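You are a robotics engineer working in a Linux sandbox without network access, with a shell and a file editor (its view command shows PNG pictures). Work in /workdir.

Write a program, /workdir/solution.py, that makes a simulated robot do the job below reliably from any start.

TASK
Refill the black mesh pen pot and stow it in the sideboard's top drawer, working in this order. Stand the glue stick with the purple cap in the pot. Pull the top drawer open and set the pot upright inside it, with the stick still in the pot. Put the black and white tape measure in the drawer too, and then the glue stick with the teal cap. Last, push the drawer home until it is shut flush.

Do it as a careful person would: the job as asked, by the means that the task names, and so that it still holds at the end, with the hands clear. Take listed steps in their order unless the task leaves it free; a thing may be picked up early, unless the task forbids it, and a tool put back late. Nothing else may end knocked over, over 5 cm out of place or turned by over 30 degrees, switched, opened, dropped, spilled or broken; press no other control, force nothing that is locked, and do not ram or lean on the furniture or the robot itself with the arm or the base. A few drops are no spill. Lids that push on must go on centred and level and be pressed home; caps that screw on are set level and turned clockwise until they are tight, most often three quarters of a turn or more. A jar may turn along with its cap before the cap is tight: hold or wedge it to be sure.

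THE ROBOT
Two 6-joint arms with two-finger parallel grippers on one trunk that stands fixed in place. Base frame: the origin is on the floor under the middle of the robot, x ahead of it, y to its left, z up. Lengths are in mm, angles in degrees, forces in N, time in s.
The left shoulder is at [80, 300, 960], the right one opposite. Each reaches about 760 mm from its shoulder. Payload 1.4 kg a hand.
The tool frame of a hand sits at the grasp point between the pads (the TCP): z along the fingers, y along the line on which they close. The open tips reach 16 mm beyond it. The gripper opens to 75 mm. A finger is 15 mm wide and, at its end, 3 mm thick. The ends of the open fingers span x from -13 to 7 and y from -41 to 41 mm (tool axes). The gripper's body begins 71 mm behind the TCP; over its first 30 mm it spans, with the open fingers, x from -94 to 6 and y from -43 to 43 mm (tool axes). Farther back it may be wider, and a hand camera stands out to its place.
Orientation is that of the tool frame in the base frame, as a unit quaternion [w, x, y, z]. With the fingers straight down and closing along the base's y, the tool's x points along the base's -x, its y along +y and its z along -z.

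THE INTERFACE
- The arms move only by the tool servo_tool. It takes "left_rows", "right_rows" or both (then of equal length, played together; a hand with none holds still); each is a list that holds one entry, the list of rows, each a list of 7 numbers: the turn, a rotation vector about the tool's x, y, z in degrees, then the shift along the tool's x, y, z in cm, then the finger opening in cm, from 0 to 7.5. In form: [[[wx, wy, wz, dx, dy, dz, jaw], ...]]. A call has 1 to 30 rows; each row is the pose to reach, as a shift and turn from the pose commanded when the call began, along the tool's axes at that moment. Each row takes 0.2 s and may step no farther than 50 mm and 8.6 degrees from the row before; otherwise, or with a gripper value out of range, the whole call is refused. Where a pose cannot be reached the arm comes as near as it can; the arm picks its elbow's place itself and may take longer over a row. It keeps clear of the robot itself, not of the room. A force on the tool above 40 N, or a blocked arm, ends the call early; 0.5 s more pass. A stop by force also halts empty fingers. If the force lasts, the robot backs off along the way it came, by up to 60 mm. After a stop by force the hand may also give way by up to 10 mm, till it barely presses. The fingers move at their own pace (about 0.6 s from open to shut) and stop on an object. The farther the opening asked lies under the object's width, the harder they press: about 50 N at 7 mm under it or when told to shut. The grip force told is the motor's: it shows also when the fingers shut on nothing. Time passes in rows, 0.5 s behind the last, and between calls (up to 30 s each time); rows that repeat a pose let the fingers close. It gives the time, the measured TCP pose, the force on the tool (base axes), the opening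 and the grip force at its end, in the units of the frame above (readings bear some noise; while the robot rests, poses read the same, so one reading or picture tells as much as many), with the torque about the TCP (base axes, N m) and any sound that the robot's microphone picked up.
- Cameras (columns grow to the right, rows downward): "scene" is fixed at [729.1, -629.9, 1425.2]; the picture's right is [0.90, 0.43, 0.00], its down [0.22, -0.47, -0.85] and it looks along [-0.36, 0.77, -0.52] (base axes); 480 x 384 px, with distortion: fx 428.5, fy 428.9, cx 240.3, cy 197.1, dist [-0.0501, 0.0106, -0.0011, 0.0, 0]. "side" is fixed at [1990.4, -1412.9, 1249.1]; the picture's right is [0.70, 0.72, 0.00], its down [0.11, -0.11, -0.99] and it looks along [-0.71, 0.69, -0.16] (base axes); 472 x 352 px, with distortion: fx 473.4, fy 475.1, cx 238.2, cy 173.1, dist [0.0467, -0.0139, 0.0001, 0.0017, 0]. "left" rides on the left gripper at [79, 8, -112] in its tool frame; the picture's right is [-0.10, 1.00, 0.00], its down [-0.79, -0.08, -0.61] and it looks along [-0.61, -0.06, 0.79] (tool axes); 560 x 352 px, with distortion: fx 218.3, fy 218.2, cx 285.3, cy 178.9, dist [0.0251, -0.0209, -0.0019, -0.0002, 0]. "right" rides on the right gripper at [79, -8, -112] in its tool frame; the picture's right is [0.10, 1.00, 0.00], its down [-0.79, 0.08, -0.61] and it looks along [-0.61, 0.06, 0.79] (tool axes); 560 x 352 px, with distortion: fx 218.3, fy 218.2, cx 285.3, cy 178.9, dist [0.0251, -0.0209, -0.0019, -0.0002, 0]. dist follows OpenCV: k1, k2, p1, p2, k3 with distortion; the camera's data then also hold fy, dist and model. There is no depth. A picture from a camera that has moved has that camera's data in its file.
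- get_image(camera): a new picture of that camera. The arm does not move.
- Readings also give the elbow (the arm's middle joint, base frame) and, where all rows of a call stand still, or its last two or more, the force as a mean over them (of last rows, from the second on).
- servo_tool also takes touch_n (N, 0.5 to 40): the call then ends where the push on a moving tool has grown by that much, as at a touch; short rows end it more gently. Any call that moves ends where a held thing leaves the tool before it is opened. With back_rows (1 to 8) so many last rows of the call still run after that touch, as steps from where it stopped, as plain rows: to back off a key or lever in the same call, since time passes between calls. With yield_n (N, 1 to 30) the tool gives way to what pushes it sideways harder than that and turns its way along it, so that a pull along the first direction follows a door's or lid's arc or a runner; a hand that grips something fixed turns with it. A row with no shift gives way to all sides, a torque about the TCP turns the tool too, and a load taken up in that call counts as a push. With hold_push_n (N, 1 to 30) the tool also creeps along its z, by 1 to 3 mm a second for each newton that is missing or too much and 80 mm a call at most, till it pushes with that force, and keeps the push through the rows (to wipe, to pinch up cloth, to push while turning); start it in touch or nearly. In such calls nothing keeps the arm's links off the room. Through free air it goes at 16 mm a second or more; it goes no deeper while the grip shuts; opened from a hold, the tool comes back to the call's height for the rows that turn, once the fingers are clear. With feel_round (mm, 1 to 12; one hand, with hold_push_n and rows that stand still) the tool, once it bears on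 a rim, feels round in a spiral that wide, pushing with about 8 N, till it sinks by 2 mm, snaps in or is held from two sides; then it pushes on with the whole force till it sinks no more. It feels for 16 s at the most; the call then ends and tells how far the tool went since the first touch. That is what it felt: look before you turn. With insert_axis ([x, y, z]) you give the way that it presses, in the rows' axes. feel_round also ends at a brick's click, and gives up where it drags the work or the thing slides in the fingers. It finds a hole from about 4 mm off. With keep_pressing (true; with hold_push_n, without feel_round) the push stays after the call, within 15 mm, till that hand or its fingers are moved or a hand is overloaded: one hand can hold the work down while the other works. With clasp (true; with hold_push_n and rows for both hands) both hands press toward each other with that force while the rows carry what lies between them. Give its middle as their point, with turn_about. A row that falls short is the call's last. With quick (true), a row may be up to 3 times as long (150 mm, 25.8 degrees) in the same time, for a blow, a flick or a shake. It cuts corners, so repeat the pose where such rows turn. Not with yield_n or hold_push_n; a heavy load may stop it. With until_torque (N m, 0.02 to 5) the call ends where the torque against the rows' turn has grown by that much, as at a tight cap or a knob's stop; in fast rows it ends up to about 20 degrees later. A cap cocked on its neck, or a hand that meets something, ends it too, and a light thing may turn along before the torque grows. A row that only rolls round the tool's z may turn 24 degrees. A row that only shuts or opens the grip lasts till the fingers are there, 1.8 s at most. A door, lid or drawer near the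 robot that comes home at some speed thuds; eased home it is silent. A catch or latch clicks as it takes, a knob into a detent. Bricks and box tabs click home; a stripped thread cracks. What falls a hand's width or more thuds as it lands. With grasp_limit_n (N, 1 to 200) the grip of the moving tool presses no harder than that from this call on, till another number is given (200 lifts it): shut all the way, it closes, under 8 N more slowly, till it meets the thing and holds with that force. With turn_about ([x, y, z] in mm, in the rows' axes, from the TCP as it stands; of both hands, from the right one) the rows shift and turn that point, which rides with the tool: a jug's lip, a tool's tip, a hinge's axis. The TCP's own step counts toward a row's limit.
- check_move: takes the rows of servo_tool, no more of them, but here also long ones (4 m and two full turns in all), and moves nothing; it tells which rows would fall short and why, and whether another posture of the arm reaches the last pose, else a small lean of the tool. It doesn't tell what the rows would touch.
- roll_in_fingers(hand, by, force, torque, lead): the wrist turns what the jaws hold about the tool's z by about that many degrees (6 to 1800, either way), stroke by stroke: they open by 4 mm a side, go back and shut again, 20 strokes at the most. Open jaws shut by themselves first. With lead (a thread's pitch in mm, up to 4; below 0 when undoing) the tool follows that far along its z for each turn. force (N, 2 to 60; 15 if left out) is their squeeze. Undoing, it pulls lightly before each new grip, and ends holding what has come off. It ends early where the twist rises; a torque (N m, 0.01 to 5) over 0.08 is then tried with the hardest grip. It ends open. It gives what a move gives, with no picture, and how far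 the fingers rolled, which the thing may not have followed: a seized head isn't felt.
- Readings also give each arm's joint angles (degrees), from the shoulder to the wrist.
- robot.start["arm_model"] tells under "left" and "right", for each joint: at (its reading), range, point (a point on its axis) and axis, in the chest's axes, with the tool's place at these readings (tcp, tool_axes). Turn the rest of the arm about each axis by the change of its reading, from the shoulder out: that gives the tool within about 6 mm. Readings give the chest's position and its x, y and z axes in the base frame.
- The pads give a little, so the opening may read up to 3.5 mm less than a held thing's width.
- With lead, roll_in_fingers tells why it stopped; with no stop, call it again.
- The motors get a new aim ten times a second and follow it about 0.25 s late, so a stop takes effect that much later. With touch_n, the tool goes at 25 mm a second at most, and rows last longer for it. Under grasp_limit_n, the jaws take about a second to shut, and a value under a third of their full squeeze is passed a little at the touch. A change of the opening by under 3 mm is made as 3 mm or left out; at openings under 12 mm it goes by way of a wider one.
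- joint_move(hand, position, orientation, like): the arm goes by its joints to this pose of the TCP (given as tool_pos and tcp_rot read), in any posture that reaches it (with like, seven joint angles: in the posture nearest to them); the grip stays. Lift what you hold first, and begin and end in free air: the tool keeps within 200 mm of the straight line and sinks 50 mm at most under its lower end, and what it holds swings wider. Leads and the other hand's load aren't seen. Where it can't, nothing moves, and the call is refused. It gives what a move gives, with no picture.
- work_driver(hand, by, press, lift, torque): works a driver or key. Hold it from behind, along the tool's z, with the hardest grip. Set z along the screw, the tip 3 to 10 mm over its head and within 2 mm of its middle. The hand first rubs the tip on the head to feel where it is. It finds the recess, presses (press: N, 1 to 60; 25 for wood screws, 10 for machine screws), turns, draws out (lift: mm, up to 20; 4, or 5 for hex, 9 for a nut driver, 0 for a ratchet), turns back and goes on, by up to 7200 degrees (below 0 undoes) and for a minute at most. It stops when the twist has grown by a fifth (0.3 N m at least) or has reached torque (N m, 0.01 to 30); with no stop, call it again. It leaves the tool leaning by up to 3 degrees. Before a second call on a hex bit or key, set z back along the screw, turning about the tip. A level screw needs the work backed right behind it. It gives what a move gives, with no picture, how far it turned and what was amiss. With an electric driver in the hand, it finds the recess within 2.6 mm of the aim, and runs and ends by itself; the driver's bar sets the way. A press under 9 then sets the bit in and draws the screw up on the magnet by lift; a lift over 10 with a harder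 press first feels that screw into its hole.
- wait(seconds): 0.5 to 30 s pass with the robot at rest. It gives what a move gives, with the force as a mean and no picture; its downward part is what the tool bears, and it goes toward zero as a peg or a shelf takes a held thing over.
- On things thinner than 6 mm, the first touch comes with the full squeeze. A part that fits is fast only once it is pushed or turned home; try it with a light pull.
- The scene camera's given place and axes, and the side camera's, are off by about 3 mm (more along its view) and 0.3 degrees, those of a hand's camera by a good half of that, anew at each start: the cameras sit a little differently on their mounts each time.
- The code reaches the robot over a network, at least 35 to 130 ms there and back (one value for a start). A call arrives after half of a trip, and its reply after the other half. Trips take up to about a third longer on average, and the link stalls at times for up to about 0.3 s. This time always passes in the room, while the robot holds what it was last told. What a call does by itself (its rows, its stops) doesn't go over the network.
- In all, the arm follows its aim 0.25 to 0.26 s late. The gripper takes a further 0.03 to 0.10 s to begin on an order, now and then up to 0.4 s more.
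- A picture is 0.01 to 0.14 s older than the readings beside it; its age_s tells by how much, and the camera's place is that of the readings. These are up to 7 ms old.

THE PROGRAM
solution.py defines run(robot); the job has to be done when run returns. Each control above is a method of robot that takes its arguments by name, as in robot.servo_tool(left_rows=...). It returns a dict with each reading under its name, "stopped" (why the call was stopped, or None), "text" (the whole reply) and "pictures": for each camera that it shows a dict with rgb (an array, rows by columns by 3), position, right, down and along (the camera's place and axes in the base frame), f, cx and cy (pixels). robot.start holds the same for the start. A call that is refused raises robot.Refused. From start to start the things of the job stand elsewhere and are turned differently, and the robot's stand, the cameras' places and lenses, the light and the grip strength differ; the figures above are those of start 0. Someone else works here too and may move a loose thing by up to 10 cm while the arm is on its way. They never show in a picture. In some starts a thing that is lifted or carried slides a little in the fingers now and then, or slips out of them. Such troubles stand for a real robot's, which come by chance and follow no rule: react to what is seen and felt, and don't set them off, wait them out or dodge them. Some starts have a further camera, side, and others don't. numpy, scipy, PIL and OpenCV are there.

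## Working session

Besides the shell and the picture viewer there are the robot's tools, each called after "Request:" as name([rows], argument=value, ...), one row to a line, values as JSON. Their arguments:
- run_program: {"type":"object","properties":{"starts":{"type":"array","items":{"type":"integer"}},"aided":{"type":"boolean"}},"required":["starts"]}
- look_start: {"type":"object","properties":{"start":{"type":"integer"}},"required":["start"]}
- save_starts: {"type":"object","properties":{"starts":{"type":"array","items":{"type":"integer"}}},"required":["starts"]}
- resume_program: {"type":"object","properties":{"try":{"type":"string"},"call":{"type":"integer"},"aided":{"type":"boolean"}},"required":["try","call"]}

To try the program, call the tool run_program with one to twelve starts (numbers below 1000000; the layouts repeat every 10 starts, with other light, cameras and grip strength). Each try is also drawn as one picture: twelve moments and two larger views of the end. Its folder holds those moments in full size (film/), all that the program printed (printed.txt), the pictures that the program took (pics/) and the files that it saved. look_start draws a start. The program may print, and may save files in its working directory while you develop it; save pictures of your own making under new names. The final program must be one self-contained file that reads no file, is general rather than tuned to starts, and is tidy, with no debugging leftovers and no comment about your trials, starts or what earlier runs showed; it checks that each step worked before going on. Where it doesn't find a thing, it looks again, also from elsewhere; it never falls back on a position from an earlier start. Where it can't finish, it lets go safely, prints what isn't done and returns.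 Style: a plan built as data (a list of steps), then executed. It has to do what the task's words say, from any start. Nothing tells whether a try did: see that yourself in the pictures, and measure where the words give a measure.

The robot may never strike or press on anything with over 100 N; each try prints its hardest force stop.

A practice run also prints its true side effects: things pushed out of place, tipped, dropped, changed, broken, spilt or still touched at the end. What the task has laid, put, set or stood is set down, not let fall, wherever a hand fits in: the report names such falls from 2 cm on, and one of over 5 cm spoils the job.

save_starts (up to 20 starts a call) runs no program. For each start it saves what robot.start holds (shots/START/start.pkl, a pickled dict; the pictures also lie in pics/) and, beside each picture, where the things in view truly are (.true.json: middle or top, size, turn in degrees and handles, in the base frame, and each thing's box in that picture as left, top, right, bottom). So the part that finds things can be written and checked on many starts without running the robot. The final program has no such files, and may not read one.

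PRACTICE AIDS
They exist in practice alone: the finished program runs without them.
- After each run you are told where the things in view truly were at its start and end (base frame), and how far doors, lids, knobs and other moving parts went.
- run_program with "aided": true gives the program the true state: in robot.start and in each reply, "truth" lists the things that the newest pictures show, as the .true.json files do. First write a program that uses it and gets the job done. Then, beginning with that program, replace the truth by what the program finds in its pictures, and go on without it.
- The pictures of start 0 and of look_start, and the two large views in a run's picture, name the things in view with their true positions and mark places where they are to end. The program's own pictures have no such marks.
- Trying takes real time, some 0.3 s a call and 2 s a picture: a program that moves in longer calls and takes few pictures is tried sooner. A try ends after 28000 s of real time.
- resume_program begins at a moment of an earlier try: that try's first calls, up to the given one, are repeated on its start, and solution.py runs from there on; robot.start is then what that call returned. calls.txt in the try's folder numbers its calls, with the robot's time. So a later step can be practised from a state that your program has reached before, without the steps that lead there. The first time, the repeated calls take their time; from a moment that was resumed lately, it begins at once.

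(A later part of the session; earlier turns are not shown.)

Request:
run_program(starts=[3,4,6,7], aided=true)

```text
start 3: the program ran to its end; ended at 224 s after 174 calls; force stops 0; side effects: pen pot tipped; picture: runs/006_start3/film.png
truly, at the start (base frame, mm): glue stick middle [506.0, 390.0, 848.0], turned -155.0 degrees; pen pot middle [526.0, 212.0, 849.0], turned 141.0 degrees; top craft sideboard drawer middle [675.0, 180.0, 630.0], slid to 0.0 (shut 0.0, open 308.0); tape measure middle [271.0, 517.0, 833.0], turned -173.0 degrees; glue stick middle [492.0, 498.0, 848.0], turned -178.0 degrees; sponge middle [445.0, 332.0, 816.0]; spray bottle trigger middle [603.0, 542.0, 1025.0], turned to -0.0 degrees (shut 0.0, open 20.0); spray bottle middle [629.0, 516.0, 935.0], turned -45.0 degrees
truly, at the end (base frame, mm): glue stick middle [759.0, 44.0, 818.0], turned -36.0 degrees; pen pot middle [772.0, 52.0, 841.0], turned 140.0 degrees; top craft sideboard drawer middle [675.0, 180.0, 630.0], slid to 0.0 (shut 0.0, open 308.0); tape measure middle [757.0, 238.0, 835.0], turned 174.0 degrees; glue stick middle [655.0, 197.0, 814.0], turned 46.0 degrees; sponge middle [445.0, 332.0, 816.0]; silicone glue mat middle [736.0, 104.0, 801.0], turned -137.0 degrees; spray bottle trigger middle [603.0, 542.0, 1025.0], turned to -0.0 degrees (shut 0.0, open 20.0); glue gun trigger middle [737.0, 132.0, 818.0], slid to -0.0 (shut 0.0, open 10.0); cordless glue gun middle [747.0, 119.0, 818.0], turned -49.0 degrees; hot glue stick middle [727.0, 205.0, 818.0], slid to 0.2 (shut 0.0, open 29.0); glue gun switch middle [748.0, 178.0, 838.0], slid to 0.0 (shut 0.0, open 10.0); spray bottle middle [629.0, 516.0, 935.0], turned -45.0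 degrees
truly, parts that move: top craft sideboard drawer slides from 0 (shut) to 308 (open) mm: 0 at the start, 0 to 0 on the way, 0 at the end; spray bottle trigger turns from 0 (shut) to 20 (open) degrees: -0 at the start, -0 to -0 on the way, -0 at the end; hot glue stick slides from 0 (shut) to 29 (open) mm: 0 at the start, 0 to 0.2 on the way, 0.2 at the end; glue gun switch slides from 0 (shut) to 10 (open) mm: 0 at the start, 0 to 0 on the way, 0 at the end; glue gun trigger slides from 0 (shut) to 10 (open) mm: -0 at the start, -0 to -0 on the way, -0 at the end; middle craft sideboard drawer slides from 0 (shut) to 308 (open) mm: 0 at the start, 0 to 0 on the way, 0 at the end; craft scale tare button slides from 0 (shut) to 2 (open) mm: -0 at the start, -0 to -0 on the way, -0 at the end; left craft sideboard door turns from 0 (shut) to 108 (open) degrees: 0 at the start, 0 to 0 on the way, 0 at the end
4 gf 0.0  {'stops so far': 2}
  snap 62 left left teal stick
   TRUE teal stick [655.0, 197.0, 814.0] tilt 88 [797.0, 830.0] rel [-43.1  30.  -70.6]
  l t=193.3 n=8 aim 610.0 185.7 923.2 -11.7 50.0 0.0 | err -1.7 0.5 -24.0 | F -2.9 0.7 -2.1 | w 37.4 gf 0.0  {'stops so far': 2}
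  snap 63 left placed teal stick
travel via [] spare 11 gap 43
  l t=197.2 n=16 aim 250.0 400.0 1080.0 25.0 25.0 0.0 | err 7.0 -2.9 2.5 | F 0.0 -1.3 -3.1 | w 37.4 gf 0.0  {'stops so far': 2}
  snap 64 left survey
  snap 65 scene survey
  r t=201.3 n=17 aim 389.3 -176.4 685.0 50.0 60.0 35.0 | err 2.7 -0.2 1.3 | F 1.1 -1.1 1.9 | w 65.9 gf 0.2  {'stops so far': 2}
  snap 66 right knob open
  r t=203.7 n=9 aim 362.5 -132.5 660.0 50.0 60.0 35.0 | err -0.4 0.0 -0.7 | F 0.9 -2.0 2.2 | w 65.9 gf 0.1  {'stops so far': 2}
  snap 67 right at knob open
  r t=205.5 n=4 aim 362.5 -132.5 660.0 50.0 60.0 35.0 | err -0.8 0.4 -0.7 | F 0.2 -1.3 1.3 | w 0.0 gf 35.2  {'stops so far': 2}
  r t=210.6 n=23 aim 551.3 56.3 660.0 50.0 60.0 35.0 | err -4.7 -1.9 0.0 | F -5.1 -3.4 4.3 | w 0.0 gf 34.9  {'stops so far': 2}
  r t=212.6 n=7 aim 561.9 66.9 660.0 50.0 60.0 35.0 | err -2.0 -4.2 -2.7 | F -5.6 -4.5 2.9 | w 0.0 gf 35.3  {'stops so far': 2}
push 0 [15.48563851 15.2027958  -2.5       ]
  r t=213.6 n=2 aim 564.7 69.7 660.0 50.0 60.0 35.0 | err -1.3 -4.4 -2.5 | F -5.8 -5.3 3.9 | w 0.0 gf 35.1  {'stops so far': 2}
push 4 [16.12203461 19.51614716 -2.3       ]
  r t=214.5 n=2 aim 567.5 72.5 660.0 50.0 60.0 35.0 | err -0.9 -5.8 -2.8 | F -5.2 -5.4 2.7 | w 0.0 gf 34.9  {'stops so far': 2}
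push 8 [17.39482682 22.76883835 -2.6       ]
  r t=215.5 n=2 aim 570.4 75.4 660.0 50.0 60.0 35.0 | err -0.4 -6.8 -2.9 | F -5.1 -4.7 3.8 | w 0.0 gf 34.9  {'stops so far': 2}
push 12 [18.45548699 26.51650429 -2.7       ]
  r t=216.4 n=2 aim 573.2 78.2 660.0 50.0 60.0 35.0 | err -0.5 -8.1 -3.4 | F -6.4 -6.6 4.3 | w 0.0 gf 34.9  {'stops so far': 2}
push 16 [19.30401513 29.48635278 -3.2       ]
  r t=217.4 n=2 aim 567.5 72.5 660.0 50.0 60.0 35.0 | err -10.1 -4.2 -17.6 | F 5.4 2.5 -5.4 | w 0.0 gf 35.2  {'stops so far': 2}
  r t=219.1 n=4 aim 567.5 72.5 660.0 50.0 60.0 35.0 | err 3.4 -29.0 -28.9 | F 1.3 -5.2 -2.3 | w 65.7 gf 0.1  {'stops so far': 2}
  r t=221.5 n=9 aim 514.5 19.5 660.0 50.0 60.0 35.0 | err -10.1 24.6 12.8 | F 2.8 2.1 -3.1 | w 66.4 gf 0.0  {'stops so far': 2}
  snap 68 right knob
  r t=223.9 n=9 aim 408.4 -86.6 760.0 45.0 45.0 0.0 | err 1.7 10.1 6.4 | F 2.9 1.0 -3.0 | w 66.4 gf 0.0  {'stops so far': 2}
  snap 69 scene end

start 4: the program ran to its end; ended at 237 s after 184 calls; force stops 0; side effects: none; picture: runs/006_start4/film.png
truly, at the start (base frame, mm): glue stick middle [636.0, 395.0, 848.0], turned -59.0 degrees; pen pot middle [531.0, 166.0, 849.0], turned -38.0 degrees; top craft sideboard drawer middle [675.0, 180.0, 630.0], slid to 0.0 (shut 0.0, open 308.0); tape measure middle [373.0, 480.0, 833.0], turned 158.0 degrees; glue stick middle [521.0, 411.0, 848.0], turned 175.0 degrees; sponge middle [445.0, 332.0, 816.0]; spray bottle trigger middle [603.0, 542.0, 1025.0], turned to -0.0 degrees (shut 0.0, open 20.0); spray bottle middle [629.0, 516.0, 935.0], turned -45.0 degrees
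truly, at the end (base frame, mm): glue stick middle [721.0, 146.0, 628.0], turned -122.0 degrees; pen pot middle [707.0, 142.0, 624.0], turned -47.0 degrees; top craft sideboard drawer middle [675.0, 180.0, 630.0], slid to -0.0 (shut 0.0, open 308.0); tape measure middle [667.0, 246.0, 609.0], turned 115.0 degrees; glue stick middle [605.0, 290.0, 624.0], turned 116.0 degrees; sponge middle [445.0, 332.0, 816.0]; silicone glue mat middle [728.0, 106.0, 801.0], turned -135.0 degrees; glue gun trigger middle [722.0, 114.0, 818.0], slid to -0.0 (shut 0.0, open 10.0); spray bottle trigger middle [603.0, 542.0, 1025.0], turned to -0.0 degrees (shut 0.0, open 20.0); cordless glue gun middle [733.0, 101.0, 818.0], turned -45.0 degrees; glue gun switch middle [729.0, 159.0, 838.0], slid to 0.0 (shut 0.0, open 10.0); spray bottle middle [629.0, 516.0, 935.0], turned -45.0 degrees
truly, parts that move: top craft sideboard drawer slides from 0 (shut) to 308 (open) mm: 0 at the start, 0 to 268.2 on the way, -0 at the end; spray bottle trigger turns from 0 (shut) to 20 (open) degrees: -0 at the start, -0 to -0 on the way, -0 at the end; hot glue stick slides from 0 (shut) to 29 (open) mm: 0 at the start, 0 to 0 on the way, 0 at the end; glue gun switch slides from 0 (shut) to 10 (open) mm: 0 at the start, 0 to 0 on the way, 0 at the end; glue gun trigger slides from 0 (shut) to 10 (open) mm: -0 at the start, -0 to -0 on the way, -0 at the end; middle craft sideboard drawer slides from 0 (shut) to 308 (open) mm: 0 at the start, 0 to 0 on the way, 0 at the end; craft scale tare button slides from 0 (shut) to 2 (open) mm: -0 at the start, -0 to -0 on the way, -0 at the end; left craft sideboard door turns from 0 (shut) to 108 (open) degrees: 0 at the start, 0 to 0 on the way, 0 at the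 end
6 93.2 654.3 -45.6 20.0 0.0 | err 1.5 -0.7 6.9 | F -0.8 0.9 2.7 | w 37.4 gf 0.0  
  snap 61 left released teal stick
   TRUE teal stick [415.0, 101.0, 624.0] tilt 0 [575.0, 672.0] rel [  4.9   8.5 -37.2]
  l t=204.1 n=9 aim 408.6 93.2 714.3 -45.6 20.0 0.0 | err -0.3 0.8 -3.9 | F 2.6 -1.7 -2.7 | w 37.4 gf 0.2  
  snap 62 left left teal stick
   TRUE teal stick [415.0, 101.0, 624.0] tilt 0 [575.0, 672.0] rel [  6.7   7.  -86.4]
  l t=206.5 n=9 aim 406.2 95.0 922.3 -45.6 20.0 0.0 | err -1.8 2.5 -6.2 | F 2.0 -1.5 -1.6 | w 37.4 gf 0.0  
  snap 63 left placed teal stick
travel via [] spare 11 gap 137
  l t=210.0 n=14 aim 250.0 400.0 1080.0 25.0 25.0 0.0 | err 0.1 0.8 -1.3 | F -0.5 -1.1 -2.9 | w 37.4 gf 0.0  
  snap 64 left survey
  snap 65 scene survey
  r t=214.1 n=17 aim 385.6 -176.2 677.5 50.0 60.0 35.0 | err 4.7 -0.4 3.7 | F 0.2 -2.4 1.4 | w 65.9 gf 0.0  
  snap 66 right knob open
  r t=216.5 n=9 aim 358.8 -132.3 652.5 50.0 60.0 35.0 | err 3.1 -0.3 3.5 | F 1.3 -2.7 1.4 | w 65.9 gf 0.1  
  r t=217.5 n=2 aim 355.6 -132.1 649.0 50.0 60.0 35.0 | err 3.1 -0.5 2.9 | F 1.3 -1.2 1.6 | w 65.9 gf 0.1  
  snap 67 right at knob open
  r t=219.3 n=4 aim 355.6 -132.1 649.0 50.0 60.0 35.0 | err 1.1 -2.5 -1.5 | F -0.8 -1.4 1.5 | w 0.0 gf 44.0  
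  r t=224.5 n=23 aim 547.6 56.5 652.5 50.0 60.0 35.0 | err -21.8 -12.0 -4.5 | F -14.9 -12.4 11.4 | w 0.0 gf 44.7  
  r t=226.5 n=7 aim 558.2 67.1 652.5 50.0 60.0 35.0 | err -21.6 -11.3 -3.8 | F -11.2 -11.1 8.0 | w 0.0 gf 45.0  
push 0 [ -3.39411255 -27.29432175 -16.5       ]
  r t=227.4 n=2 aim 561.0 69.9 652.5 50.0 60.0 35.0 | err -20.3 -10.0 -3.7 | F -10.7 -9.8 7.9 | w 0.0 gf 44.3  
push 4 [ -3.39411255 -21.49604615 -16.4       ]
  r t=228.4 n=2 aim 563.8 72.7 652.5 50.0 60.0 35.0 | err -20.1 -10.0 -3.7 | F -10.5 -10.3 8.8 | w 0.0 gf 44.7  
push 8 [ -3.25269119 -17.39482682 -16.4       ]
  r t=229.4 n=2 aim 566.6 75.5 652.5 50.0 60.0 35.0 | err -20.5 -10.3 -3.7 | F -12.5 -12.0 10.0 | w 0.0 gf 44.9  {'heard': 'click'}
push 12 [ -3.32340187 -13.93000359 -16.4       ]
  r t=230.3 n=2 aim 561.0 69.9 652.5 50.0 60.0 35.0 | err -10.9 -6.9 -8.6 | F 3.1 -1.6 -1.4 | w 0.0 gf 44.6  
  r t=232.1 n=4 aim 561.0 69.9 652.5 50.0 60.0 35.0 | err -1.8 -17.9 -18.2 | F 4.5 -2.2 -3.3 | w 65.5 gf 0.0  
  r t=234.4 n=9 aim 514.5 19.5 660.0 50.0 60.0 35.0 | err -3.4 0.1 -8.4 | F 3.1 2.5 -4.1 | w 65.5 gf 0.1  
  snap 68 right knob
  r t=236.9 n=9 aim 408.4 -86.6 760.0 45.0 45.0 0.0 | err 2.1 1.0 -2.5 | F 1.8 0.9 -3.5 | w 65.5 gf 0.1  
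  snap 69 scene end

start 6: the program ran to its end; ended at 243 s after 181 calls; force stops 0; side effects: none; picture: runs/006_start6/film.png
truly, at the start (base frame, mm): glue stick middle [418.0, 499.0, 848.0], turned 66.0 degrees; pen pot middle [469.0, 291.0, 849.0], turned -142.0 degrees; top craft sideboard drawer middle [604.0, 250.0, 630.0], slid to 0.0 (shut 0.0, open 308.0); tape measure middle [210.0, 543.0, 833.0], turned -162.0 degrees; glue stick middle [377.0, 573.0, 848.0], turned -82.0 degrees; sponge middle [375.0, 403.0, 816.0]; spray bottle trigger middle [533.0, 613.0, 1025.0], turned to -0.0 degrees (shut 0.0, open 20.0); spray bottle middle [559.0, 587.0, 935.0], turned -45.0 degrees
truly, at the end (base frame, mm): glue stick middle [643.0, 163.0, 628.0], turned 12.0 degrees; pen pot middle [642.0, 164.0, 624.0], turned 153.0 degrees; top craft sideboard drawer middle [587.0, 233.0, 630.0], slid to 24.3 (shut 0.0, open 308.0); tape measure middle [557.0, 231.0, 609.0], turned 136.0 degrees; glue stick middle [484.0, 307.0, 624.0], turned -175.0 degrees; sponge middle [375.0, 403.0, 816.0]; spray bottle trigger middle [533.0, 613.0, 1025.0], turned to -0.0 degrees (shut 0.0, open 20.0); silicone glue mat middle [658.0, 177.0, 801.0], turned -135.0 degrees; glue gun trigger middle [652.0, 184.0, 818.0], slid to -0.0 (shut 0.0, open 10.0); cordless glue gun middle [662.0, 172.0, 818.0], turned -45.0 degrees; hot glue stick middle [635.0, 256.0, 818.0], slid to 0.0 (shut 0.0, open 29.0); spray bottle middle [559.0, 587.0, 935.0], turned -45.0 degrees; glue gun switch middle [659.0, 230.0, 838.0], slid to 0.0 (shut 0.0, open 10.0)
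truly, parts that move: top craft sideboard drawer slides from 0 (shut) to 308 (open) mm: 0 at the start, 0 to 202.8 on the way, 24.3 at the end; spray bottle trigger turns from 0 (shut) to 20 (open) degrees: -0 at the start, -0 to -0 on the way, -0 at the end; hot glue stick slides from 0 (shut) to 29 (open) mm: 0 at the start, 0 to 0 on the way, 0 at the end; glue gun switch slides from 0 (shut) to 10 (open) mm: 0 at the start, 0 to 0 on the way, 0 at the end; glue gun trigger slides from 0 (shut) to 10 (open) mm: -0 at the start, -0 to -0 on the way, -0 at the end; middle craft sideboard drawer slides from 0 (shut) to 308 (open) mm: 0 at the start, 0 to 0 on the way, 0 at the end; craft scale tare button slides from 0 (shut) to 2 (open) mm: -0 at the start, -0 to -0 on the way, -0 at the end; tip of the white bud sprig turns from 0 (shut) to 30 (open) degrees: -0 at the start, -0 to -0 on the way, -0 at the end
.6 0.0 2.5 | w 37.5 gf 0.1  
  snap 61 left released teal stick
   TRUE teal stick [358.0, 181.0, 624.0] tilt 0 [575.0, 672.0] rel [  4.5   2.  -33. ]
  l t=209.6 n=9 aim 353.2 179.3 712.7 -52.4 15.0 0.0 | err -0.6 0.2 -3.1 | F 2.8 -0.9 -2.1 | w 37.5 gf 0.1  
  snap 62 left left teal stick
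   TRUE teal stick [358.0, 181.0, 624.0] tilt 0 [575.0, 672.0] rel [  5.4   1.5 -85.6]
  l t=212.1 n=9 aim 350.6 180.4 919.7 -52.4 15.0 0.0 | err -1.9 2.1 -4.5 | F -0.8 0.9 -4.7 | w 37.5 gf 0.0  
  snap 63 left placed teal stick
travel via [] spare 11 gap 126
  l t=216.1 n=16 aim 250.0 400.0 1080.0 25.0 25.0 0.0 | err 0.5 -0.9 -1.5 | F -0.8 -0.6 -2.2 | w 37.5 gf 0.1  
  snap 64 left survey
  snap 65 scene survey
  r t=220.3 n=17 aim 362.8 -58.8 679.1 50.0 60.0 35.0 | err 2.6 0.1 3.7 | F 0.2 -1.0 2.4 | w 65.8 gf 0.1  
  snap 66 right knob open
  r t=222.9 n=9 aim 335.9 -15.0 654.1 50.0 60.0 35.0 | err 0.3 -0.9 1.7 | F 0.7 -0.3 2.6 | w 65.8 gf 0.1  
  snap 67 right at knob open
  r t=224.8 n=4 aim 335.9 -15.0 654.1 50.0 60.0 35.0 | err 2.5 -2.4 -0.3 | F -0.9 -1.6 2.8 | w 0.0 gf 42.1  
  r t=229.0 n=18 aim 478.8 127.9 654.1 50.0 60.0 35.0 | err -11.9 -21.1 -18.2 | F -11.8 -14.8 10.3 | w 0.0 gf 41.3  
  r t=231.0 n=7 aim 489.4 138.5 654.1 50.0 60.0 35.0 | err -12.1 -21.1 -17.7 | F -10.2 -13.4 8.3 | w 0.0 gf 41.3  
push 0 [ 11.17228714 -25.73868684 -27.6       ]
  r t=232.1 n=2 aim 492.2 141.3 654.1 50.0 60.0 35.0 | err -11.3 -20.0 -17.6 | F -9.5 -12.8 8.0 | w 0.0 gf 41.8  
push 4 [ 10.96015511 -20.43538598 -27.5       ]
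  r t=233.1 n=2 aim 495.0 144.1 654.1 50.0 60.0 35.0 | err -11.2 -19.8 -17.4 | F -10.9 -13.8 8.3 | w 0.0 gf 41.3  
push 8 [ 10.88944443 -16.26345597 -27.3       ]
  r t=234.1 n=2 aim 497.8 146.9 654.1 50.0 60.0 35.0 | err -10.6 -19.1 -17.5 | F -10.4 -13.4 8.1 | w 0.0 gf 41.0  
push 12 [ 10.81873375 -11.38441918 -27.4       ]
  r t=235.1 n=2 aim 500.7 149.8 654.1 50.0 60.0 35.0 | err -10.0 -18.7 -17.3 | F -10.3 -12.9 8.7 | w 0.0 gf 42.2  
push 16 [ 10.96015511  -6.57609307 -27.2       ]
  r t=236.1 n=2 aim 495.0 144.1 654.1 50.0 60.0 35.0 | err -5.4 -12.7 -17.6 | F 3.7 -0.7 -3.8 | w 0.0 gf 41.6  
  r t=237.9 n=4 aim 495.0 144.1 654.1 50.0 60.0 35.0 | err 11.1 -36.0 -32.6 | F 3.8 -5.0 -4.0 | w 65.0 gf 0.0  
  r t=240.5 n=10 aim 444.5 90.5 660.0 50.0 60.0 35.0 | err -12.5 24.0 17.7 | F 2.2 1.9 -4.5 | w 65.5 gf 0.1  
  snap 68 right knob
  r t=243.1 n=9 aim 338.4 -15.6 760.0 45.0 45.0 0.0 | err -1.4 9.1 11.2 | F 2.5 0.5 -3.8 | w 65.5 gf 0.0  
  snap 69 scene end

start 7: the program ran to its end; ended at 250 s after 183 calls; force stops 0; side effects: none; picture: runs/006_start7/film.png
truly, at the start (base frame, mm): glue stick middle [528.0, 493.0, 848.0], turned -143.0 degrees; pen pot middle [602.0, 397.0, 849.0], turned -37.0 degrees; top craft sideboard drawer middle [675.0, 250.0, 630.0], slid to 0.0 (shut 0.0, open 308.0); tape measure middle [274.0, 526.0, 833.0], turned -75.0 degrees; glue stick middle [411.0, 554.0, 848.0], turned 87.0 degrees; sponge middle [445.0, 403.0, 816.0]; spray bottle trigger middle [603.0, 613.0, 1025.0], turned to -0.0 degrees (shut 0.0, open 20.0); spray bottle middle [629.0, 587.0, 935.0], turned -45.0 degrees
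truly, at the end (base frame, mm): glue stick middle [724.0, 173.0, 628.0], turned -146.0 degrees; pen pot middle [718.0, 195.0, 624.0], turned -83.0 degrees; top craft sideboard drawer middle [672.0, 247.0, 630.0], slid to 4.2 (shut 0.0, open 308.0); tape measure middle [672.0, 282.0, 609.0], turned 124.0 degrees; glue stick middle [565.0, 327.0, 624.0], turned 8.0 degrees; sponge middle [445.0, 403.0, 816.0]; silicone glue mat middle [728.0, 177.0, 801.0], turned -135.0 degrees; glue gun trigger middle [722.0, 184.0, 818.0], slid to -0.0 (shut 0.0, open 10.0); cordless glue gun middle [733.0, 172.0, 818.0], turned -45.0 degrees; hot glue stick middle [706.0, 256.0, 818.0], slid to 0.0 (shut 0.0, open 29.0); glue gun switch middle [729.0, 230.0, 838.0], slid to 0.0 (shut 0.0, open 10.0); spray bottle trigger middle [603.0, 613.0, 1025.0], turned to -0.0 degrees (shut 0.0, open 20.0)
truly, parts that move: top craft sideboard drawer slides from 0 (shut) to 308 (open) mm: 0 at the start, 0 to 269.6 on the way, 4.2 at the end; spray bottle trigger turns from 0 (shut) to 20 (open) degrees: -0 at the start, -0 to -0 on the way, -0 at the end; hot glue stick slides from 0 (shut) to 29 (open) mm: 0 at the start, 0 to 0 on the way, 0 at the end; glue gun switch slides from 0 (shut) to 10 (open) mm: 0 at the start, 0 to 0 on the way, 0 at the end; glue gun trigger slides from 0 (shut) to 10 (open) mm: -0 at the start, -0 to -0 on the way, -0 at the end; middle craft sideboard drawer slides from 0 (shut) to 308 (open) mm: 0 at the start, 0 to 0 on the way, 0 at the end; tip of the white bud sprig turns from 0 (shut) to 30 (open) degrees: -0 at the start, -0 to -0 on the way, -0 at the end; tip of the bead fern sprig turns from 0 (shut) to 30 (open) degrees: 0 at the start, 0 to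 0 on the way, 0 at the end
0, 673.0] rel [  3.7   5.2 -31.2]
  l t=212.5 n=2 aim 375.1 132.5 652.1 -43.0 15.0 0.0 | err -0.7 0.1 3.4 | F -2.5 1.7 2.3 | w 23.4 gf 54.8  
  l t=214.5 n=4 aim 375.1 132.5 652.1 -43.0 15.0 0.0 | err -0.8 -0.1 3.6 | F -0.4 -0.6 0.1 | w 37.2 gf 0.0  
  snap 61 left released teal stick
   TRUE teal stick [378.0, 139.0, 624.0] tilt 0 [575.0, 672.0] rel [  3.7   6.6 -31.7]
  l t=217.0 n=9 aim 375.1 132.5 712.1 -43.0 15.0 0.0 | err -1.1 0.5 -1.3 | F 2.2 -1.0 -3.5 | w 37.2 gf 0.0  
  snap 62 left left teal stick
   TRUE teal stick [378.0, 139.0, 624.0] tilt 0 [575.0, 672.0] rel [  4.    6.  -86.8]
  l t=219.6 n=9 aim 373.4 133.2 919.9 -43.0 15.0 0.0 | err -1.5 3.8 -6.7 | F 0.2 1.7 -2.1 | w 37.2 gf 0.0  
  snap 63 left placed teal stick
travel via [] spare 11 gap 154
  l t=223.1 n=14 aim 250.0 400.0 1080.0 25.0 25.0 0.0 | err -2.1 0.8 -1.8 | F -1.2 -1.5 -3.1 | w 37.2 gf 0.1  
  snap 64 left survey
  snap 65 scene survey
  r t=227.3 n=17 aim 388.1 -103.9 681.6 50.0 60.0 35.0 | err 4.2 -2.6 2.6 | F 0.9 -2.0 1.4 | w 65.8 gf 0.1  
  snap 66 right knob open
  r t=229.9 n=9 aim 361.2 -60.1 656.6 50.0 60.0 35.0 | err 1.5 -0.6 2.3 | F 0.9 -1.6 2.1 | w 65.8 gf 0.0  
  r t=230.9 n=2 aim 359.8 -59.4 654.3 50.0 60.0 35.0 | err 0.7 -0.9 1.9 | F 0.1 -1.2 3.2 | w 65.8 gf 0.0  
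  snap 67 right at knob open
  r t=232.6 n=4 aim 359.8 -59.4 654.3 50.0 60.0 35.0 | err 7.4 -6.0 -4.7 | F 0.8 -0.3 0.8 | w 33.5 gf 54.8  
  r t=237.8 n=23 aim 550.0 128.7 656.6 50.0 60.0 35.0 | err -2.2 -15.0 -5.1 | F -11.8 -12.7 9.6 | w 33.5 gf 55.1  
  r t=239.8 n=7 aim 560.6 139.3 656.6 50.0 60.0 35.0 | err -1.7 -15.3 -5.7 | F -14.2 -15.0 11.0 | w 33.5 gf 55.1  
push 0 [ 2.75771645 -8.83883476  1.8       ]
  r t=240.8 n=2 aim 563.5 142.2 656.6 50.0 60.0 35.0 | err -1.5 -15.4 -5.5 | F 0.1 -5.7 2.6 | w 33.5 gf 55.1  
push 4 [ 2.96984848 -4.66690476  2.        ]
  r t=241.9 n=2 aim 566.3 145.0 656.6 50.0 60.0 35.0 | err -16.8 -24.6 -31.5 | F 3.5 -4.2 -0.5 | w 33.5 gf 54.7  {'heard': 'click'}
push 8 [ -1.34350288 -18.03122292 -24.        ]
  r t=242.9 n=2 aim 543.8 114.7 625.1 46.3 51.1 38.6 | err 26.4 17.8 29.6 | F 5.7 2.9 -0.2 | w 33.5 gf 54.9  
  r t=244.5 n=4 aim 570.2 132.5 654.7 48.2 60.7 34.8 | err -4.9 4.0 3.4 | F -7.5 -4.9 4.4 | w 66.6 gf 0.0  
  r t=246.9 n=9 aim 514.5 90.5 660.0 50.0 60.0 35.0 | err -10.7 2.5 -9.2 | F 2.1 2.4 -2.6 | w 66.6 gf 0.0  
  snap 68 right knob
  r t=249.4 n=9 aim 408.4 -15.6 760.0 45.0 45.0 0.0 | err 0.8 0.9 2.0 | F -0.5 -1.8 -0.9 | w 66.6 gf 0.1  
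  snap 69 scene end
```

```bash
cd /workdir; ls -la . dev runs; cat dev/p_motion.py
```

```text
.:
total 64
drwxr-xr-x  8 agent agent  4096 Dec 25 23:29 .
drwxr-xr-x 22 root  root   4096 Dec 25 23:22 ..
drwxr-xr-x  2 agent agent  4096 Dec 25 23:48 dev
-rw-r--r--  1 agent agent   800 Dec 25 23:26 mont.py
drwxr-xr-x  2 agent agent  4096 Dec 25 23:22 pics
drwxr-xr-x 10 agent agent  4096 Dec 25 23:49 runs
drwxr-xr-x 21 agent agent  4096 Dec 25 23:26 shots
-rw-r--r--  1 agent agent 22551 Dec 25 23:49 solution.py
drwxr-xr-x  3 agent agent  4096 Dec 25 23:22 start0
-rw-r--r--  1 agent agent   920 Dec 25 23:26 tab.py
drwxr-xr-x  2 agent agent  4096 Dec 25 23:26 view

dev:
total 80
drwxr-xr-x 2 agent agent  4096 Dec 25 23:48 .
drwxr-xr-x 8 agent agent  4096 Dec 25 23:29 ..
-rw-r--r-- 1 agent agent  3493 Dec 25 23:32 base.py
-rw-r--r-- 1 agent agent   443 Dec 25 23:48 crops.py
-rw-r--r-- 1 agent agent   859 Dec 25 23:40 dbg.py
-rw-r--r-- 1 agent agent  1382 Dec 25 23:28 e1.py
-rw-r--r-- 1 agent agent  2206 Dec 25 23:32 e2.py
-rw-r--r-- 1 agent agent 11116 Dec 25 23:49 e3.py
-rw-r--r-- 1 agent agent  1227 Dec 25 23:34 g1.py
-rw-r--r-- 1 agent agent  1887 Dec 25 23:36 g2.py
-rw-r--r-- 1 agent agent  1213 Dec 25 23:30 knobs1.py
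-rw-r--r-- 1 agent agent   589 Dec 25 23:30 ortho.py
-rw-r--r-- 1 agent agent 10576 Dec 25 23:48 p_motion.py
-rw-r--r-- 1 agent agent   942 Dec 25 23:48 pull.py
-rw-r--r-- 1 agent agent   541 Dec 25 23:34 snaps.py
-rw-r--r-- 1 agent agent  1783 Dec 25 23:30 util.py

runs:
total 40
drwxr-xr-x 10 agent agent 4096 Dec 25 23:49 .
drwxr-xr-x  8 agent agent 4096 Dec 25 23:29 ..
drwxr-xr-x  4 agent agent 4096 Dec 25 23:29 002_start0
drwxr-xr-x  4 agent agent 4096 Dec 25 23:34 003_start1
drwxr-xr-x  4 agent agent 4096 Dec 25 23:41 004_start2
drwxr-xr-x  4 agent agent 4096 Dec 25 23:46 005_start2
drwxr-xr-x  4 agent agent 4096 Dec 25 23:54 006_start3
drwxr-xr-x  4 agent agent 4096 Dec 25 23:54 006_start4
drwxr-xr-x  4 agent agent 4096 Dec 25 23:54 006_start6
drwxr-xr-x  4 agent agent 4096 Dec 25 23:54 006_start7
import itertools
from collections import namedtuple
from dataclasses import dataclass, field

import cv2
import numpy as np
from scipy.optimize import least_squares
from scipy.spatial.transform import Rotation

UP = np.array([0.0, 0.0, 1.0])

# The sideboard, in its own axes: u to the right along its front, v into it and z up,
# from the floor under the knob of the shut top drawer.
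TOP_Z, TOP_U, TOP_V = 800.0, 695.0, (10.0, 430.0)
KNOB_Z, KNOB_WIDTH = 660.0, 34.0
FLOOR_Z, INSIDE_U, INSIDE_V = 576.0, 185.0, (54.0, 373.0)

STICK_R, STICK_H = 12.4, 97.0
POT_R, POT_H, POT_FLOOR = 39.0, 98.0, 4.0
TAPE_SIZE = (72.0, 32.0, 67.0)


class Trouble(Exception):
    """A step did not work out."""


def heading_vector(degrees):
    return np.array([np.cos(np.radians(degrees)), np.sin(np.radians(degrees)), 0.0])


def wrap(degrees):
    return (degrees + 180.0) % 360.0 - 180.0


def pose(position, heading, lean, bank=0.0):
    """A hand pose: x, y, z, its heading, its lean forward from straight down, and its bank about the heading."""
    return np.array([*position, heading, lean, bank], float)


def shifted(p, shift):
    return np.r_[p[:3] + shift, p[3:]]


def tool_axes(poses):
    """The tool's axes, as the columns of a matrix, for one pose or many."""
    return Rotation.from_euler("ZXY", poses[..., [3, 5, 4]] * [1, 1, -1] + [0, 0, 180], degrees=True).as_matrix()


def line(start, end, step=20.0, turn=5.0):
    """Poses on the way from start to end, without the start."""
    count = np.ceil(max(np.linalg.norm(end[:3] - start[:3]) / step, np.abs(end[3:] - start[3:]).max() / turn, 1))
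    return start + np.arange(1, count + 1)[:, None] / count * (end - start)


class Arm:
    """Reach and shape of one arm."""

    WRIST = np.array([43.9, 0.0, 166.3])
    UPPER, FORE, LINK, SHOULDER, CRANK = 264.0, 252.3, 74.0, 20.0, 13.75
    LOW = np.array([-148.0, -88.0, 25.0, -88.0, 2.0, -118.0])
    HIGH = np.array([173.0, 118.0, 175.0, 88.0, 178.0, 118.0])

    def __init__(self, side):
        self.sign = 1.0 if side == "left" else -1.0
        self.base = np.array([60.0, 300.0 * self.sign, 960.0])

    def azimuth(self, point):
        return np.degrees(np.arctan2(point[1] - self.base[1], point[0] - self.base[0]))

    def unwound(self, heading, point):
        """The same heading, within half a turn of the arm's direction to the point."""
        return self.azimuth(point) + wrap(heading - self.azimuth(point))

    def solve(self, poses):
        """For each pose, the degrees left to the nearest joint limit, and spheres round the links."""
        axes = tool_axes(poses)
        wrist = poses[:, :3] - axes @ self.WRIST - self.base
        swing = np.arctan2(wrist[:, 1], wrist[:, 0])
        out = np.stack([np.cos(swing), np.sin(swing), 0 * swing], -1)
        x, z = axes[..., 0], axes[..., 2]
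        sideways = np.arcsin(np.clip(np.cross(out, z)[:, 2], -1, 1))
        pitch = np.arctan2((z * out).sum(-1), z[:, 2]) % (2 * np.pi)
        hinge = -np.cos(pitch)[:, None] * out + np.sin(pitch)[:, None] * UP
        roll = np.arctan2((np.cross(x, hinge) * z).sum(-1), -(hinge * x).sum(-1))
        r = np.hypot(wrist[:, 0], wrist[:, 1]) - self.SHOULDER - self.LINK * np.sin(pitch)
        h = wrist[:, 2] - self.LINK * np.cos(pitch)
        span = np.hypot(r, h)
        a, b = self.UPPER, self.FORE
        lift = np.arctan2(r, h) - np.arccos(np.clip((a * a + span ** 2 - b * b) / (2 * a * span), -1, 1))
        bend = np.arccos(np.clip((span ** 2 - a * a - b * b) / (2 * a * b), -1, 1)) + np.radians(self.CRANK)
        joints = np.degrees(np.stack(
            [-self.sign * swing, lift, bend, pitch - lift - bend, np.pi / 2 + sideways, roll], -1))
        spare = np.minimum(joints - self.LOW, self.HIGH - joints).min(-1) - np.maximum(span - a - b, 0)
        shoulder = self.base + self.SHOULDER * out
        elbow = shoulder + a * (np.sin(lift)[:, None] * out + np.cos(lift)[:, None] * UP)
        joint = shoulder + r[:, None] * out + h[:, None] * UP
        links = [self.base + wrist + 65 * hinge] + [joint + t * (elbow - joint) for t in (0, 0.25, 0.5, 0.75, 1)]
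        return spare, np.stack(links, 1), np.array([42.0, 50.0, 45.0, 45.0, 45.0, 55.0])

    def spheres(self, opening):
        """Spheres (x, y, z, radius) round the fingers and round the rest of the hand, in tool axes."""
        finger = [(-2, 2, 8, 9), (-16, 4, -10, 13), (0, 4, -10, 8), (-5, 11, -35, 13), (-35, 11, -38, 15)]
        knuckle = [(-10, 21, -66, 17), (-44, 21, -66, 17), (-76, 21, -76, 17)]
        fingers, body = ([(x, s * (opening / 2 + y), z, r) for x, y, z, r in part for s in (-1, 1)]
                         for part in (finger, knuckle))
        body += [(x, y, -90, 25) for x in (-20, -68) for y in (-25, 25)]
        body += [(-44, 0, -125, 36), (-44, 0, -166, 40), (82, 8 * self.sign, -116, 22), (40, 0, -125, 12)]
        return np.array(fingers, float), np.array(body, float)


def solid(centre, yaw, half, z_range, rounding=0.0):
    """An upright box with rounded corners; with no half widths it is a cylinder."""
    return [centre[0], centre[1], np.radians(yaw), half[0], half[1], rounding, *z_range]


def distance(points, solids):
    """Signed distance from each point to the nearest of the solids."""
    nearest = np.full(points.shape[:-1], np.inf)
    for x, y, yaw, half_a, half_b, rounding, low, high in solids:
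        dx, dy = points[..., 0] - x, points[..., 1] - y
        a = np.abs(dx * np.cos(yaw) + dy * np.sin(yaw)) - half_a
        b = np.abs(dy * np.cos(yaw) - dx * np.sin(yaw)) - half_b
        flat = np.hypot(np.maximum(a, 0), np.maximum(b, 0)) + np.minimum(np.maximum(a, b), 0) - rounding
        tall = np.maximum(low - points[..., 2], points[..., 2] - high)
        gap = np.hypot(np.maximum(flat, 0), np.maximum(tall, 0)) + np.minimum(np.maximum(flat, tall), 0)
        nearest = np.minimum(nearest, gap)
    return nearest


@dataclass
class Sideboard:
    origin: np.ndarray
    yaw: float
    pulled: float = 0.0

    @property
    def u(self):
        return heading_vector(self.yaw)

    @property
    def v(self):
        return heading_vector(self.yaw + 90)

    def point(self, u, v, z):
        return self.origin + np.multiply.outer(u, self.u) + np.multiply.outer(v, self.v) + np.multiply.outer(z, UP)

    def local(self, points):
        return (points - self.origin) @ np.stack([self.u, self.v, UP], 1)

    def box(self, us, vs, zs):
        centre = self.point(np.mean(us), np.mean(vs), 0.0)
        return solid(centre, self.yaw, (np.ptp(us) / 2, np.ptp(vs) / 2), zs)

    def solids(self):
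        """The carcass with the wall behind it, and the drawer's front, knob, rim and rails."""
        out = self.pulled
        parts = [self.box((-TOP_U, TOP_U), TOP_V, (775, TOP_Z)),
                 self.box((-3000, 3000), (TOP_V[1] + 5, 900), (0, 3000)),
                 self.box((-228, 228), (22 - out, 42 - out), (543, 777)),
                 self.box((-17, 17), (-8 - out, 22 - out), (643, 677)),
                 self.box((-200, 200), (42 - out, INSIDE_V[0] - out), (543, 690)),
                 self.box((-TOP_U, TOP_U), (22, TOP_V[1]), (0, 543))]
        for s in (-1, 1):
            parts += [self.box((s * INSIDE_U, s * 200), (42 - out, 22), (543, 722)),
                      self.box((s * 200, s * TOP_U), (22, TOP_V[1]), (0, 775))]
        return parts


TRUNK = solid((30, 0), 0, (131, 432), (790, 860))


class Hand:
    """Drives one hand through poses and keeps its readings."""

    def __init__(self, robot, side):
        self.robot, self.side, self.arm = robot, side, Arm(side)
        self.read(robot.start)
        self.jaw = min(self.width, 75.0)
        self.take_reading_as_aim()

    def read(self, reply):
        w, x, y, z = reply[self.side + "_tcp_rot"]
        self.axes = Rotation.from_quat([x, y, z, w]).as_matrix()
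        self.position = np.array(reply[self.side + "_tool_pos"], float)
        self.force = np.array(reply[self.side + "_ft_force"], float)
        self.width = reply[self.side + "_grip_width"]
        self.reply = reply

    def take_reading_as_aim(self):
        heading, bank, pitch = Rotation.from_matrix(self.axes).as_euler("ZXY", degrees=True)
        self.aim = pose(self.position, self.arm.unwound(heading, self.position), wrap(180 - pitch), bank)
        self.aim_axes = self.axes

    def play(self, poses):
        """Runs through the poses, one a row. Tells whether the hand got through unstopped."""
        for chunk in np.array_split(poses, np.ceil(len(poses) / 30)):
            turns = Rotation.from_matrix(self.aim_axes.T @ tool_axes(chunk)).as_rotvec(degrees=True)
            shifts = (chunk[:, :3] - self.aim[:3]) @ self.aim_axes / 10
            rows = np.c_[turns, shifts, np.full(len(chunk), self.jaw / 10)].tolist()
            reply = self.robot.servo_tool(**{self.side + "_rows": [rows]})
            self.read(reply)
            self.aim, self.aim_axes = chunk[-1].copy(), tool_axes(chunk[-1])
            DBG.move(self, len(rows))
            if reply["stopped"] or np.linalg.norm(self.position - self.aim[:3]) > 40:
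                self.take_reading_as_aim()
                return False
        return True

    def move(self, *waypoints, speed=180.0):
        """Goes through the waypoints at so many mm a second, starting and ending gently."""
        knots = np.array([self.aim, *waypoints])
        legs = np.diff(knots, axis=0)
        rows = np.maximum(np.linalg.norm(legs[:, :3], axis=1) / (0.2 * speed),
                          np.linalg.norm(legs[:, 3:], axis=1) / min(6.5, speed / 20))
        marks = np.r_[0, np.cumsum(rows + 1e-6)]
        count = int(np.ceil(marks[-1])) + (2 if marks[-1] > 1 else 0)
        pace = np.minimum(1.0, np.minimum(np.arange(1, count + 1), np.arange(count, 0, -1)) * 0.35)
        times = np.cumsum(pace) / pace.sum() * marks[-1]
        poses = np.stack([np.interp(times, marks, column) for column in knots.T], 1)
        return self.play(np.vstack([poses, poses[-1]]))

    def settle(self, goal, speed=60.0, within=2.5):
        """Goes to the goal and takes out what the soft joints leave short of it."""
        done = self.move(goal, speed=speed)
        for _ in range(2):
            short = goal[:3] - self.position
            if not done or np.linalg.norm(short) < within or np.linalg.norm(short) > 15:
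                break
            done = self.move(shifted(self.aim, short))
        return done and np.linalg.norm(goal[:3] - self.position) < 10

    def grip(self, opening):
        self.jaw = opening
        return self.play(np.tile(self.aim, (4, 1)))
```

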